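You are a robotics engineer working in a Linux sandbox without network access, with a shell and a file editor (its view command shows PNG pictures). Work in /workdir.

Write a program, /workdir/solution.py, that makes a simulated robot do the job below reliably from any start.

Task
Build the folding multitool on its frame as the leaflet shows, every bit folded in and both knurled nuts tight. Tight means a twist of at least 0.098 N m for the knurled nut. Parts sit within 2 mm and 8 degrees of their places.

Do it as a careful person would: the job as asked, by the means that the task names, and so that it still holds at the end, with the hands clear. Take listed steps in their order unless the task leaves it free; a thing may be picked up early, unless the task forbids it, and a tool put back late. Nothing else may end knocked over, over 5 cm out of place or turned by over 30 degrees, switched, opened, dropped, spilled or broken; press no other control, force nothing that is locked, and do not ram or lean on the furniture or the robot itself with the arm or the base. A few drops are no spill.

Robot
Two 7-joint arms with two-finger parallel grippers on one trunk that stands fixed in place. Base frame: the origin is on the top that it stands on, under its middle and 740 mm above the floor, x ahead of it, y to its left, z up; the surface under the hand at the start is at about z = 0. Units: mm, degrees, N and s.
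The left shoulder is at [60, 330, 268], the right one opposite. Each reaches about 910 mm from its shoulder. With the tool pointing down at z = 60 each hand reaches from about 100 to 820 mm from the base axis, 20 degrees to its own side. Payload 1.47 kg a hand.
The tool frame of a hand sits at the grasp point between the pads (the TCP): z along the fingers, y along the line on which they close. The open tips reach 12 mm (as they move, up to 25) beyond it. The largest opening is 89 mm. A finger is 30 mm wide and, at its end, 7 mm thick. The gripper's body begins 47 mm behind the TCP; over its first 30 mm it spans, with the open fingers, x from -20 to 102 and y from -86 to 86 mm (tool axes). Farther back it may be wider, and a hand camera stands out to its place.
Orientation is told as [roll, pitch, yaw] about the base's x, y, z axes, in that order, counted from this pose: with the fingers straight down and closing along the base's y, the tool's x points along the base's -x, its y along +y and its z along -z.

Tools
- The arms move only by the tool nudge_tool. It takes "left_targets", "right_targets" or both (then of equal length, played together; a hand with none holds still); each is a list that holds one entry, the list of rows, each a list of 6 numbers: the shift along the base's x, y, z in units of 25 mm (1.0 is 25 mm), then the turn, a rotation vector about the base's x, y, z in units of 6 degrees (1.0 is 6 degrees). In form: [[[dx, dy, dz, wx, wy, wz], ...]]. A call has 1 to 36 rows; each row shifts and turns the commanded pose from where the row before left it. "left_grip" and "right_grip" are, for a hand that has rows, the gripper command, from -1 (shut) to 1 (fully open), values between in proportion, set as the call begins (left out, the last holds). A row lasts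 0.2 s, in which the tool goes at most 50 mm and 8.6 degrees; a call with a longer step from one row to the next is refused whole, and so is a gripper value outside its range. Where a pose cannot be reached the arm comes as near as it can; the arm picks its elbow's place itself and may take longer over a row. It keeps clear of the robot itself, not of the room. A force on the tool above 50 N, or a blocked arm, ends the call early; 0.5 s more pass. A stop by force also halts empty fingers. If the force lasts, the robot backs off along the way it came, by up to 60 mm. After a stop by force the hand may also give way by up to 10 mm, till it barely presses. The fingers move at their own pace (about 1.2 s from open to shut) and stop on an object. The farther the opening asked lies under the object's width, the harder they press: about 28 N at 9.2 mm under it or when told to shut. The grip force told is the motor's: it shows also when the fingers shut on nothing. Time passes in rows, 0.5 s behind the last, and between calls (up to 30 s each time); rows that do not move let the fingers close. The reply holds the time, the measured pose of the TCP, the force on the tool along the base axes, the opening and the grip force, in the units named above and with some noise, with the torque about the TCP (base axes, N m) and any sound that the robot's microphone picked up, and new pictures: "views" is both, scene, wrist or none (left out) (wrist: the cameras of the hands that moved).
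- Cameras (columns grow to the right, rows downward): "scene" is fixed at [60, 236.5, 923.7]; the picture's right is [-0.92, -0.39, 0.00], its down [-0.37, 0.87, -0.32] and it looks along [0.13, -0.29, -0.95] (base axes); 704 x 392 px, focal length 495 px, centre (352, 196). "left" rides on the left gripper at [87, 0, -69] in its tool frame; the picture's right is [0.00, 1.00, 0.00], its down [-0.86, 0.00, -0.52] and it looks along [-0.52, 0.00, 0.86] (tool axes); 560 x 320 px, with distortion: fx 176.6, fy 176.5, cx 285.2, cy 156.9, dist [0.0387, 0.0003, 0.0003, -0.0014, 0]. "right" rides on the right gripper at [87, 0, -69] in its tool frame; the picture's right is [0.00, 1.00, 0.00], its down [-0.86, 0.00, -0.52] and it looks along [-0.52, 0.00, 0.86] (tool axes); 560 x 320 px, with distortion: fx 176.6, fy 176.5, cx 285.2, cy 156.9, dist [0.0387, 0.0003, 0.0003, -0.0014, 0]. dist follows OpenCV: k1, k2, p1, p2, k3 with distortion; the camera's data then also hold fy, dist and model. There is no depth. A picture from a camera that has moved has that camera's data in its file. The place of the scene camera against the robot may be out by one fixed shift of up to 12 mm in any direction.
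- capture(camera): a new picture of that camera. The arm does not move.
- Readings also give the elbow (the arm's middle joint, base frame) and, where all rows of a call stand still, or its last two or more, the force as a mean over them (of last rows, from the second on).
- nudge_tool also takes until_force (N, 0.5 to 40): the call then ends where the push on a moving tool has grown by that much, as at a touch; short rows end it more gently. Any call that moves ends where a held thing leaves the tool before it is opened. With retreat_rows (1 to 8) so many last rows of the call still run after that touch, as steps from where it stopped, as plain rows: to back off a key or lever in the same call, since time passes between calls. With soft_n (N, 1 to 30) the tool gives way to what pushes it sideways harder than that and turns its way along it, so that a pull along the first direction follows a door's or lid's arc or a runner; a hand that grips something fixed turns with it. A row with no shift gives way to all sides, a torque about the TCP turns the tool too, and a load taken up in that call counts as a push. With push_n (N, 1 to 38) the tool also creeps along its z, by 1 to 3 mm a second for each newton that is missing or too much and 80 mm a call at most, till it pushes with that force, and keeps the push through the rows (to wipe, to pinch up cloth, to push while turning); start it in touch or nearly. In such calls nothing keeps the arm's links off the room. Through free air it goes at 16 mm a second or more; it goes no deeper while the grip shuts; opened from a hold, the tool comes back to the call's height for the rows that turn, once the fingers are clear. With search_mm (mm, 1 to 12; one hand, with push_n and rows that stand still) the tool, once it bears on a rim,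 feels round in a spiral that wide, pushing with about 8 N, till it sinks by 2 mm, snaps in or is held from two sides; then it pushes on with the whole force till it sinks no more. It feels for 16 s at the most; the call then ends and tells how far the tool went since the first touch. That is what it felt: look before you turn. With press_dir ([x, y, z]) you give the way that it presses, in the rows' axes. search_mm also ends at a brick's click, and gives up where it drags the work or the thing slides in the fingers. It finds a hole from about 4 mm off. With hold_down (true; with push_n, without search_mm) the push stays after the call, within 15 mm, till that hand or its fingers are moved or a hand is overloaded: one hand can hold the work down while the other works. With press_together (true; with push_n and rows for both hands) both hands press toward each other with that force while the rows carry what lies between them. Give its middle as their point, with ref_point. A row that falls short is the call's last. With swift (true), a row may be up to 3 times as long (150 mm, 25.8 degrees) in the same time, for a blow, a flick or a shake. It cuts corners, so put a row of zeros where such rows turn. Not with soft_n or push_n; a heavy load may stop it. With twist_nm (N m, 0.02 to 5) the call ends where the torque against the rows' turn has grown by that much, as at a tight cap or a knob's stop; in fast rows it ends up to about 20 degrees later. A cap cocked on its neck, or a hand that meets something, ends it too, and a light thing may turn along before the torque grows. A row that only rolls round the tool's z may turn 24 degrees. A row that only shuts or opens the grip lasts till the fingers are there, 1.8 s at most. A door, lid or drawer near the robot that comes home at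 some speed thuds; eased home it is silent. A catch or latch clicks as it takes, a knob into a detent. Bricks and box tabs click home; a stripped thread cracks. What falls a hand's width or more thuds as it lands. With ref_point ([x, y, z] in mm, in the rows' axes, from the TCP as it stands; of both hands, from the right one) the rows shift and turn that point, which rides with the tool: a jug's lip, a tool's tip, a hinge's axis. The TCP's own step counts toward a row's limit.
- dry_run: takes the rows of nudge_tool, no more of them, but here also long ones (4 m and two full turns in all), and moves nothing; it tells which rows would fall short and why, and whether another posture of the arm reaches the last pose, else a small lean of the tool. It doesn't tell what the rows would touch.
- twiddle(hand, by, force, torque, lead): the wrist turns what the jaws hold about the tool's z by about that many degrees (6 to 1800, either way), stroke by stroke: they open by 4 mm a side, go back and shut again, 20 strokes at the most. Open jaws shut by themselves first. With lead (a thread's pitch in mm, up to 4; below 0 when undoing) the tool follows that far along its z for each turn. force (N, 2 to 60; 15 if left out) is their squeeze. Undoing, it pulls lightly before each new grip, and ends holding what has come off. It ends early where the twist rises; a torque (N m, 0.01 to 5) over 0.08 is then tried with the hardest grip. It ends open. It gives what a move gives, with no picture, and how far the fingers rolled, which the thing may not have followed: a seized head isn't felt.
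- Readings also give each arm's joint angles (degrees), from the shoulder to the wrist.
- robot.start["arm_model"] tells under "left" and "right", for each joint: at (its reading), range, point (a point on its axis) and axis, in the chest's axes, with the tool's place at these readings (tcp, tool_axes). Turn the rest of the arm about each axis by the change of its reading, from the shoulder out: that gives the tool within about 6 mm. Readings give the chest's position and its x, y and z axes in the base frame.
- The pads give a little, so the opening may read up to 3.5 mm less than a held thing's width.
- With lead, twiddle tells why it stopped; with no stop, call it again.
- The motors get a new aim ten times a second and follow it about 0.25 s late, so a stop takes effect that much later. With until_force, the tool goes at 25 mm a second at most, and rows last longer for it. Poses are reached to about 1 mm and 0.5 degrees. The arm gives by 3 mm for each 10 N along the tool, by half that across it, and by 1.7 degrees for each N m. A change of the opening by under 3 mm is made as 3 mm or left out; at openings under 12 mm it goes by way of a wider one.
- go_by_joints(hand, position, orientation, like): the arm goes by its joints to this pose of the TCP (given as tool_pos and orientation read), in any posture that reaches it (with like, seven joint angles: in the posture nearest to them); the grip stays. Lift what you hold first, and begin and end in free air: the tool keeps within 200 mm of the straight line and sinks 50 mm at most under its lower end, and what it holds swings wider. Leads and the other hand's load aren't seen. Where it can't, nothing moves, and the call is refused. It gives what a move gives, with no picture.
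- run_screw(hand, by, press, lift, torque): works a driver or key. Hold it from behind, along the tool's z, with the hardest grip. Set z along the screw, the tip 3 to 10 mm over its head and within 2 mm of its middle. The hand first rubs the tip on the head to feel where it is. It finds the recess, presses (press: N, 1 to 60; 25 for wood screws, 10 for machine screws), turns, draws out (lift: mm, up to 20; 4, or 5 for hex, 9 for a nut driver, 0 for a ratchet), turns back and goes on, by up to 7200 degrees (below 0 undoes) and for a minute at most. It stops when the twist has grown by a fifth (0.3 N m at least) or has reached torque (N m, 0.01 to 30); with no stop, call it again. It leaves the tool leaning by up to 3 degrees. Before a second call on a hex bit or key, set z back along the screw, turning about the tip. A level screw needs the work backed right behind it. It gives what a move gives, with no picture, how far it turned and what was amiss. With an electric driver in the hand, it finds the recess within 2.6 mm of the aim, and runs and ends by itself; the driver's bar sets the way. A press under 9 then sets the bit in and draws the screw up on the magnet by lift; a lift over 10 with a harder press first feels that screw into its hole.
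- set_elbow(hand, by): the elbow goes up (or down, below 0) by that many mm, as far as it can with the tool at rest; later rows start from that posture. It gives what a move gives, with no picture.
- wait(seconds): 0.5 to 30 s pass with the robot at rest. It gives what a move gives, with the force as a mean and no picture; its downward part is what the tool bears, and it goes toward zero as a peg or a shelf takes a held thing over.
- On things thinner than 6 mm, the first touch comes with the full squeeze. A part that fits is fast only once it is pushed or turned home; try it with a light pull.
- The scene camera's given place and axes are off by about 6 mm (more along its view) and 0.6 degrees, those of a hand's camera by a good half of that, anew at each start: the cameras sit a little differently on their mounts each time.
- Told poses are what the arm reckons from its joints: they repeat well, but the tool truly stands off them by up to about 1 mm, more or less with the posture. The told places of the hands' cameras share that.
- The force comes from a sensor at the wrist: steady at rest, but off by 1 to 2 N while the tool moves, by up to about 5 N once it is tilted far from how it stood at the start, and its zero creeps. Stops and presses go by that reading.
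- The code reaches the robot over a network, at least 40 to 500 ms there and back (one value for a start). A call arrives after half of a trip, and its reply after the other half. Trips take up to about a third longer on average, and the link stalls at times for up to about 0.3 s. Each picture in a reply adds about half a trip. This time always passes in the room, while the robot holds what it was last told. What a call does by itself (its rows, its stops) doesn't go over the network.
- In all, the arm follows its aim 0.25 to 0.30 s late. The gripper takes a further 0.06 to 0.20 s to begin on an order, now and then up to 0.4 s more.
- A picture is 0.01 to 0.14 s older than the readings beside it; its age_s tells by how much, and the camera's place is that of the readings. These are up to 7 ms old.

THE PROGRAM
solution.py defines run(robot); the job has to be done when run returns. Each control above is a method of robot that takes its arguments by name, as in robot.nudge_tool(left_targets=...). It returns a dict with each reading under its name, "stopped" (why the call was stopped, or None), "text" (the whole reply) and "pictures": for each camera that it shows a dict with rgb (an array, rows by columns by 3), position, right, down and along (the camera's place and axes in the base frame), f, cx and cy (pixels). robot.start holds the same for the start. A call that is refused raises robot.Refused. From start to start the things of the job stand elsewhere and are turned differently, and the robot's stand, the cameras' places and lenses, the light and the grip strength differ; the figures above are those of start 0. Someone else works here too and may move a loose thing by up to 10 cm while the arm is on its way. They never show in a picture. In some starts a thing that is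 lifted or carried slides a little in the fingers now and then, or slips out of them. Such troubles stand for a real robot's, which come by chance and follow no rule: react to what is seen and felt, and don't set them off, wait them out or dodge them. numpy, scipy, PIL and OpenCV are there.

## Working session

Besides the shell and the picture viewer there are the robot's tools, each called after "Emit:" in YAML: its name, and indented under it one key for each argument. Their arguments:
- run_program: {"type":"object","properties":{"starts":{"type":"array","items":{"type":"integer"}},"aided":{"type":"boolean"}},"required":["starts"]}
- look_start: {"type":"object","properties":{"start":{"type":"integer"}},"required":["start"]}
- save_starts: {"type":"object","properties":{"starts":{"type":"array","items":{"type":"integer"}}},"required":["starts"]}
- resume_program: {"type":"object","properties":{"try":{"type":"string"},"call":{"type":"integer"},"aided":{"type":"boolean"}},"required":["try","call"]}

Start 0 reads:
t: 0.0
left_tool_pos: [365.3, 141.4, 360.3]
left_orientation: [0.0, 0.0, 0.1]
left_wrist_force: [0.0, 0.0, 0.0]
left_moment: [0.0, 0.0, 0.0]
left_finger_gap: 88.9
left_grip_force: 0.1
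left_joint angles: [61.0, -25.0, -22.5, 117.3, -9.3, 86.2, -138.8]
left_elbow: [39.0, 410.0, 554.1]
right_tool_pos: [385.5, -254.7, 349.4]
right_orientation: [-0.1, 0.0, 0.1]
right_wrist_force: [0.0, 0.0, 0.0]
right_moment: [0.0, 0.0, 0.0]
right_finger_gap: 88.9
right_grip_force: 0.0
right_joint angles: [75.0, -42.2, -41.0, 121.6, -26.2, 92.6, -139.1]
right_elbow: [50.0, -501.0, 512.1]
chest position: [0.1, -0.0, 268.1]
chest axes: [[1.0, 0.0004, 0.0], [-0.0004, 1.0, 0.0], [0.0, 0.0, 1.0]]
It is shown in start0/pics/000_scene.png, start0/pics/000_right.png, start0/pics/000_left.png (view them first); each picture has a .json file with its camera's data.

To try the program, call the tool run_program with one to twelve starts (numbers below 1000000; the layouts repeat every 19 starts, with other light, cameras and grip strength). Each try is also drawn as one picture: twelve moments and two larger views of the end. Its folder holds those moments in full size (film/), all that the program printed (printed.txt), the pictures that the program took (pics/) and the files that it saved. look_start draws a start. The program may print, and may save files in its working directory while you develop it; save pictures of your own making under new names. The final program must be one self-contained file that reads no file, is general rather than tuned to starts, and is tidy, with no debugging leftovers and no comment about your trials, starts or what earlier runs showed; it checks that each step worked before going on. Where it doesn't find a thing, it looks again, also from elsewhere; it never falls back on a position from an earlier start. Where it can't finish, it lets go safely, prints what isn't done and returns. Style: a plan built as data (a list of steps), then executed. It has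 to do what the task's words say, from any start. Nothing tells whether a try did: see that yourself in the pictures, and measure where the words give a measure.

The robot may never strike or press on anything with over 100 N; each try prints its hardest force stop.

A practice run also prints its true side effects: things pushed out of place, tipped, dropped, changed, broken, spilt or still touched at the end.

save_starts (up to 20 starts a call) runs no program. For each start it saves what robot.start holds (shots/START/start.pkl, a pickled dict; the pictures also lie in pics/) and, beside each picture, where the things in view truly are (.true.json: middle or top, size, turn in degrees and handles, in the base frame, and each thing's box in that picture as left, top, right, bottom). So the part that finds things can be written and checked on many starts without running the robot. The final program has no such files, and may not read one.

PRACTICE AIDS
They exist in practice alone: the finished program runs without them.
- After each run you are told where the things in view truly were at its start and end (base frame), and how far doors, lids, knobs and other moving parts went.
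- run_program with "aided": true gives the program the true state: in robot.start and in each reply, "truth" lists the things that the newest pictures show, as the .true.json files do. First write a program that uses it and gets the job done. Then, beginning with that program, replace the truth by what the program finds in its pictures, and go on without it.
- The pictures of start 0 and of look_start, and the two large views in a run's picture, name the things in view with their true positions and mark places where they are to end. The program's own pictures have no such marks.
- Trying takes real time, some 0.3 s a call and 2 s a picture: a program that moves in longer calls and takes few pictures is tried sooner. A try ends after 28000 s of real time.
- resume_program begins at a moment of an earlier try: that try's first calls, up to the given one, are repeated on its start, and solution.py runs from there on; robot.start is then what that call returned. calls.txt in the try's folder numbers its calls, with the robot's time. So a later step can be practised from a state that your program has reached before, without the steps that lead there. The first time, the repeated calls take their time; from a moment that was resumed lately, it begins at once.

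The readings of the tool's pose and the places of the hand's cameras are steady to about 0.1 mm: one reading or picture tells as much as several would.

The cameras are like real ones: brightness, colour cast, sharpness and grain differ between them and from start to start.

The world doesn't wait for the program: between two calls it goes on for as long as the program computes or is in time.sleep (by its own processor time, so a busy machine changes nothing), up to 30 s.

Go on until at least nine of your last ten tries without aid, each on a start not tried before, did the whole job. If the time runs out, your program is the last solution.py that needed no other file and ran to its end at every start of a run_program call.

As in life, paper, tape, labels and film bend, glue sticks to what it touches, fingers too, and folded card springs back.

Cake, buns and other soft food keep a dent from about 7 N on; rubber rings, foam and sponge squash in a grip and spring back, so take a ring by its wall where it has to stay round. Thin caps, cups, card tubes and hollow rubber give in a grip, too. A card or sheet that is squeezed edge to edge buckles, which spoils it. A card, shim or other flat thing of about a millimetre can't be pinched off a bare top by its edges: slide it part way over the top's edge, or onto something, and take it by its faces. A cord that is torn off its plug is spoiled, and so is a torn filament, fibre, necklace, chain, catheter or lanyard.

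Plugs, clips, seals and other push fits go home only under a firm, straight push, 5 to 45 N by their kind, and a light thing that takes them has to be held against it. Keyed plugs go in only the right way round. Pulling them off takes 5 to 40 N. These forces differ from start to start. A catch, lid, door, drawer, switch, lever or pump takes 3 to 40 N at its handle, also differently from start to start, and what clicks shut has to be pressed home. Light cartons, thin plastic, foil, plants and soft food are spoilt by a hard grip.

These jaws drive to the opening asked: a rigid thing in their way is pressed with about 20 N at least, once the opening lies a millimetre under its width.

```bash
cd /workdir; ls -laR . | head -50; cat start0/pics/*.json; nproc; free -g; python3 -c "import cv2, scipy, numpy, sys; print(cv2.__version__, scipy.__version__, numpy.__version__, sys.version)"; pip list 2>/dev/null
```

```text
.:
total 16
drwxr-xr-x  4 agent agent 4096 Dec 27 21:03 .
drwxr-xr-x 22 root  root  4096 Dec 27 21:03 ..
drwxr-xr-x  2 agent agent 4096 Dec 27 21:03 pics
drwxr-xr-x  3 agent agent 4096 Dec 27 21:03 start0

./pics:
total 8
drwxr-xr-x 2 agent agent 4096 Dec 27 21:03 .
drwxr-xr-x 4 agent agent 4096 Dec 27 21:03 ..

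./start0:
total 12
drwxr-xr-x 3 agent agent 4096 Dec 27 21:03 .
drwxr-xr-x 4 agent agent 4096 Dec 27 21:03 ..
drwxr-xr-x 2 agent agent 4096 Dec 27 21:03 pics

./start0/pics:
total 912
drwxr-xr-x 2 agent agent   4096 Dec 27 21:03 .
drwxr-xr-x 3 agent agent   4096 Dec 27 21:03 ..
-rw-r--r-- 1 agent agent    270 Jan  1  1970 000_left.json
-rw-r--r-- 1 agent agent 254880 Jan  1  1970 000_left.png
-rw-r--r-- 1 agent agent    272 Jan  1  1970 000_right.json
-rw-r--r-- 1 agent agent 270135 Jan  1  1970 000_right.png
-rw-r--r-- 1 agent agent    195 Jan  1  1970 000_scene.json
-rw-r--r-- 1 agent agent 384815 Jan  1  1970 000_scene.png
{"position": [277.9, 141.4, 429.3], "right": [-0.0021, 1.0, -0.0002], "down": [0.8565, 0.002, 0.5163], "along": [0.5163, 0.0009, -0.8565], "f": 176.6, "cx": 285.2, "cy": 156.9, "fy": 176.5, "dist": [0.0387, 0.0003, 0.0003, -0.0014, 0], "model": "radial", "age_s": 0.027}{"position": [299.7, -254.6, 419.4], "right": [-0.0022, 1.0, -0.0012], "down": [0.8565, 0.0025, 0.5163], "along": [0.5163, 0.0001, -0.8565], "f": 176.6, "cx": 285.2, "cy": 156.9, "fy": 176.5, "dist": [0.0387, 0.0003, 0.0003, -0.0014, 0], "model": "radial", "age_s": 0.048}{"position": [60.0, 236.5, 923.7], "right": [-0.9197, -0.3925, 0.0], "down": [-0.3718, 0.8712, -0.3205], "along": [0.1258, -0.2948, -0.9472], "f": 494.7, "cx": 352.0, "cy": 196.0, "age_s": 0.037}2
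               total        used        free      shared  buff/cache   available
Mem:               3           0           3           0           0           3
Swap:              0           0           0
4.12.0 1.16.1 2.3.5 3.13.15 (main, Aug  5 2026, 12:25:43) [GCC 15.3.0]
```

View /workdir/start0/pics/000_scene.png

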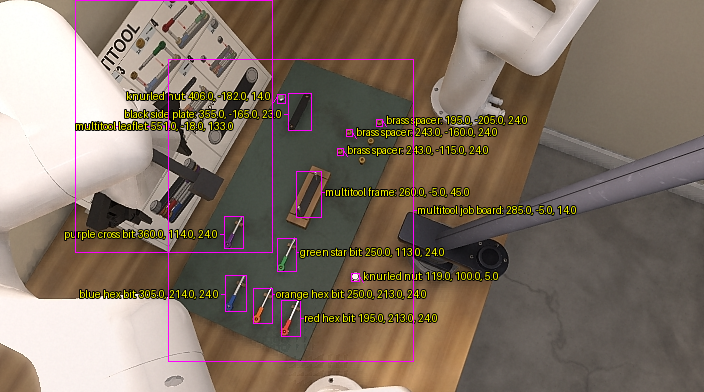

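View /workdir/start0/pics/000_right.png

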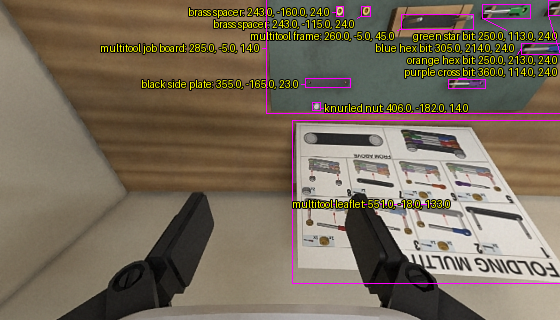

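View /workdir/start0/pics/000_left.png

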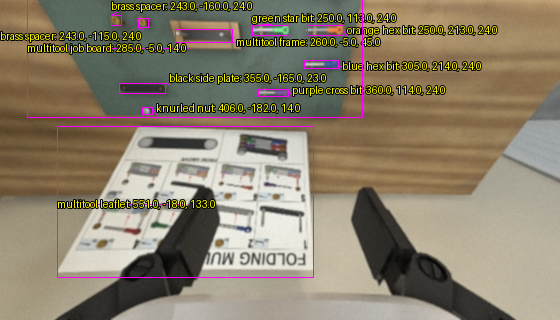

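Emit:
save_starts:
  starts: [0,1,2,3,4,5,6,7,8,9,10,11,12,13,14,15,16,17,18]

```text
shots/0: start.pkl, pics/000_scene.true.json, pics/000_right.true.json, pics/000_left.true.json
shots/1: start.pkl, pics/000_scene.true.json, pics/000_right.true.json, pics/000_left.true.json
shots/2: start.pkl, pics/000_scene.true.json, pics/000_right.true.json, pics/000_left.true.json
shots/3: start.pkl, pics/000_scene.true.json, pics/000_right.true.json, pics/000_left.true.json
shots/4: start.pkl, pics/000_scene.true.json, pics/000_right.true.json, pics/000_left.true.json
shots/5: start.pkl, pics/000_scene.true.json, pics/000_right.true.json, pics/000_left.true.json
shots/6: start.pkl, pics/000_scene.true.json, pics/000_right.true.json, pics/000_left.true.json
shots/7: start.pkl, pics/000_scene.true.json, pics/000_right.true.json, pics/000_left.true.json
shots/8: start.pkl, pics/000_scene.true.json, pics/000_right.true.json, pics/000_left.true.json
shots/9: start.pkl, pics/000_scene.true.json, pics/000_right.true.json, pics/000_left.true.json
shots/10: start.pkl, pics/000_scene.true.json, pics/000_right.true.json, pics/000_left.true.json
shots/11: start.pkl, pics/000_scene.true.json, pics/000_right.true.json, pics/000_left.true.json
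shots/12: start.pkl, pics/000_scene.true.json, pics/000_right.true.json, pics/000_left.true.json
shots/13: start.pkl, pics/000_scene.true.json, pics/000_right.true.json, pics/000_left.true.json
shots/14: start.pkl, pics/000_scene.true.json, pics/000_right.true.json, pics/000_left.true.json
shots/15: start.pkl, pics/000_scene.true.json, pics/000_right.true.json, pics/000_left.true.json
shots/16: start.pkl, pics/000_scene.true.json, pics/000_right.true.json, pics/000_left.true.json
shots/17: start.pkl, pics/000_scene.true.json, pics/000_right.true.json, pics/000_left.true.json
shots/18: start.pkl, pics/000_scene.true.json, pics/000_right.true.json, pics/000_left.true.json
```

```bash
cd /workdir; ls -R shots/0; cat shots/0/pics/000_scene.true.json; echo; python3 -c "
import pickle
s=pickle.load(open('shots/0/start.pkl','rb'))
for k,v in s.items():
    if k=='pictures':
        for c,p in v.items():
            print(c,{a:(b.shape if a=='rgb' else b) for a,b in p.items()})
    else: print(k,':',v)
"
```

```text
shots/0:
pics
start.pkl

shots/0/pics:
000_left.json
000_left.png
000_left.true.json
000_right.json
000_right.png
000_right.true.json
000_scene.json
000_scene.png
000_scene.true.json
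{"time_s": 0.0, "things": [{"name": "blue hex bit", "centre": [305.0, 214.0, 24.0], "size": [67.0, 14.0, 5.0], "yaw": -90.0, "tilt": 0, "foot_top_z": [21.0, 26.0], "box": [225, 275, 246, 311]}, {"name": "green star bit", "centre": [250.0, 113.0, 24.0], "size": [67.0, 14.0, 5.0], "yaw": -90.0, "tilt": 0, "foot_top_z": [21.0, 26.0], "box": [277, 238, 296, 271]}, {"name": "red hex bit", "centre": [195.0, 213.0, 24.0], "size": [67.0, 14.0, 5.0], "yaw": -90.0, "tilt": 0, "foot_top_z": [21.0, 26.0], "box": [281, 300, 300, 336]}, {"name": "brass spacer", "centre": [195.0, -205.0, 24.0], "size": [12.0, 12.0, 5.0], "yaw": -90.0, "tilt": 0, "foot_top_z": [21.0, 26.0], "box": [376, 119, 382, 126]}, {"name": "purple cross bit", "centre": [360.0, 114.0, 24.0], "size": [67.0, 14.0, 5.0], "yaw": -90.0, "tilt": 0, "foot_top_z": [21.0, 26.0], "box": [224, 216, 243, 248]}, {"name": "brass spacer", "centre": [243.0, -115.0, 24.0], "size": [12.0, 12.0, 5.0], "yaw": -90.0, "tilt": 0, "foot_top_z": [21.0, 26.0], "box": [337, 148, 343, 155]}, {"name": "orange hex bit", "centre": [250.0, 213.0, 24.0], "size": [67.0, 14.0, 5.0], "yaw": -90.0, "tilt": 0, "foot_top_z": [21.0, 26.0], "box": [253, 288, 272, 323]}, {"name": "brass spacer", "centre": [243.0, -160.0, 24.0], "size": [12.0, 12.0, 5.0], "yaw": -90.0, "tilt": 0, "foot_top_z": [21.0, 26.0], "box": [346, 129, 352, 136]}, {"name": "black side plate", "centre": [355.0, -165.0, 23.0], "size": [90.0, 16.0, 4.0], "yaw": -90.0, "tilt": 0, "foot_top_z": [21.0, 25.0], "box": [288, 93, 311, 130]}, {"name": "knurled nut", "centre": [119.0, 100.0, 5.0], "size": [16.0, 16.0, 10.0], "yaw": -78.0, "tilt": 0, "foot_top_z": [0.0, 11.0], "box": [351, 273, 359, 281]}, {"name": "knurled nut", "centre": [406.0, -182.0, 14.0], "size": [16.0, 16.0, 10.0], "yaw":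 -155.0, "tilt": 0, "foot_top_z": [9.0, 20.0], "box": [277, 94, 285, 103]}, {"name": "multitool leaflet", "centre": [551.0, -18.0, 133.0], "size": [420.0, 193.0, 265.0], "yaw": -92.0, "tilt": 0, "foot_top_z": [0.0, 265.0], "box": [75, 0, 272, 252]}, {"name": "multitool frame", "centre": [260.0, -5.0, 45.0], "size": [90.0, 16.0, 40.0], "yaw": -90.0, "tilt": 0, "foot_top_z": [25.0, 65.0], "box": [296, 171, 321, 217]}, {"name": "multitool job board", "centre": [285.0, -5.0, 14.0], "size": [560.0, 270.0, 29.0], "yaw": -90.0, "tilt": 0, "foot_top_z": [0.0, 29.0], "box": [168, 59, 413, 361]}]}
stopped : None
text : t: 0.0
left_tool_pos: [365.3, 141.4, 360.3]
left_orientation: [0.0, 0.0, 0.1]
left_wrist_force: [0.0, 0.0, 0.0]
left_moment: [0.0, 0.0, 0.0]
left_finger_gap: 88.9
left_grip_force: 0.1
left_joint angles: [61.0, -25.0, -22.5, 117.3, -9.3, 86.2, -138.8]
left_elbow: [39.0, 410.0, 554.1]
right_tool_pos: [385.5, -254.7, 349.4]
right_orientation: [-0.1, 0.0, 0.1]
right_wrist_force: [0.0, 0.0, 0.0]
right_moment: [0.0, 0.0, 0.0]
right_finger_gap: 88.9
right_grip_force: 0.0
right_joint angles: [75.0, -42.2, -41.0, 121.6, -26.2, 92.6, -139.1]
right_elbow: [50.0, -501.0, 512.1]
chest position: [0.1, -0.0, 268.1]
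chest axes: [[1.0, 0.0004, 0.0], [-0.0004, 1.0, 0.0], [0.0, 0.0, 1.0]]
t : 0.0
left_tool_pos : [365.3, 141.4, 360.3]
left_orientation : [0.0, 0.0, 0.1]
left_wrist_force : [0.0, 0.0, 0.0]
left_moment : [0.0, 0.0, 0.0]
left_finger_gap : 88.9
left_grip_force : 0.1
left_joint angles : [61.0, -25.0, -22.5, 117.3, -9.3, 86.2, -138.8]
left_elbow : [39.0, 410.0, 554.1]
right_tool_pos : [385.5, -254.7, 349.4]
right_orientation : [-0.1, 0.0, 0.1]
right_wrist_force : [0.0, 0.0, 0.0]
right_moment : [0.0, 0.0, 0.0]
right_finger_gap : 88.9
right_grip_force : 0.0
right_joint angles : [75.0, -42.2, -41.0, 121.6, -26.2, 92.6, -139.1]
right_elbow : [50.0, -501.0, 512.1]
chest position : [0.1, -0.0, 268.1]
chest axes : [[1.0, 0.0004, 0.0], [-0.0004, 1.0, 0.0], [0.0, 0.0, 1.0]]
scene {'position': array([ 60. , 236.5, 923.7]), 'right': array([-0.9197, -0.3925,  0.    ]), 'down': array([-0.3718,  0.8712, -0.3205]), 'along': array([ 0.1258, -0.2948, -0.9472]), 'f': 494.7, 'cx': 352.0, 'cy': 196.0, 'age_s': 0.037, 'rgb': (392, 704, 3)}
right {'position': array([ 299.7, -254.6,  419.4]), 'right': array([-0.0022,  1.    , -0.0012]), 'down': array([0.8565, 0.0025, 0.5163]), 'along': array([ 5.163e-01,  1.000e-04, -8.565e-01]), 'f': 176.6, 'cx': 285.2, 'cy': 156.9, 'fy': 176.5, 'dist': array([ 0.0387,  0.0003,  0.0003, -0.0014,  0.    ]), 'model': 'radial', 'age_s': 0.048, 'rgb': (320, 560, 3)}
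left {'position': array([277.9, 141.4, 429.3]), 'right': array([-2.1e-03,  1.0e+00, -2.0e-04]), 'down': array([0.8565, 0.002 , 0.5163]), 'along': array([ 0.5163,  0.0009, -0.8565]), 'f': 176.6, 'cx': 285.2, 'cy': 156.9, 'fy': 176.5, 'dist': array([ 0.0387,  0.0003,  0.0003, -0.0014,  0.    ]), 'model': 'radial', 'age_s': 0.027, 'rgb': (320, 560, 3)}
arm_model : {'left': {'at': [61.01, -25.04, -22.46, 117.27, -9.31, 86.16, -138.82], 'range': [[-175.0, 175.0], [-116.0, 118.0], [-175.0, 175.0], [-3.0, 181.0], [-175.0, 175.0], [-95.0, 178.0], [-175.0, 175.0]], 'point': [[60.0, 330.0, 0.0], [60.0, 330.0, 0.0], [-0.1, 438.5, 265.5], [38.7, 409.8, 286.0], [308.4, 191.2, 339.2], [308.4, 191.2, 339.2], [365.6, 141.2, 242.2]], 'axis': [[0.0, 0.0, -1.0], [0.8747, 0.4847, 0.0], [0.2052, -0.3703, -0.906], [0.6406, 0.7507, -0.1617], [-0.7517, 0.656, 0.0674], [0.6575, 0.7535, -0.0003], [0.0005, -0.0001, 1.0]], 'slides': [False, False, False, False, False, False, False], 'tcp': [365.5, 141.2, 92.4], 'tool_axes': [[-1.0, -0.0013, 0.0005], [-0.0013, 1.0, 0.0001], [-0.0005, 0.0001, -1.0]]}, 'right': {'at': [74.99, -42.23, -41.02, 121.56, -26.22, 92.62, -139.13], 'range': [[-175.0, 175.0], [-116.0, 118.0], [-175.0, 175.0], [-3.0, 181.0], [-175.0, 175.0], [-95.0, 178.0], [-175.0, 175.0]], 'point': [[60.0, -330.0, 0.0], [60.0, -330.0, 0.0], [9.0, -520.2, 217.0], [49.9, -500.8, 243.6], [328.4, -304.4, 328.3], [328.4, -304.4, 328.3], [385.7, -254.7, 231.2]], 'axis': [[0.0, 0.0, 1.0], [-0.9659, 0.2589, 0.0], [-0.174, -0.6492, 0.7405], [-0.603, 0.6647, 0.4411], [0.7545, 0.6548, 0.0445], [-0.6555, 0.7552, -0.0004], [-0.0006, -0.0011, -1.0]], 'slides': [False, False, False, False, False, False, False], 'tcp': [385.6, -254.8, 81.4], 'tool_axes': [[-1.0, -0.0015, 0.0006], [-0.0015, 1.0, -0.0011], [-0.0006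, -0.0011, -1.0]]}}
```

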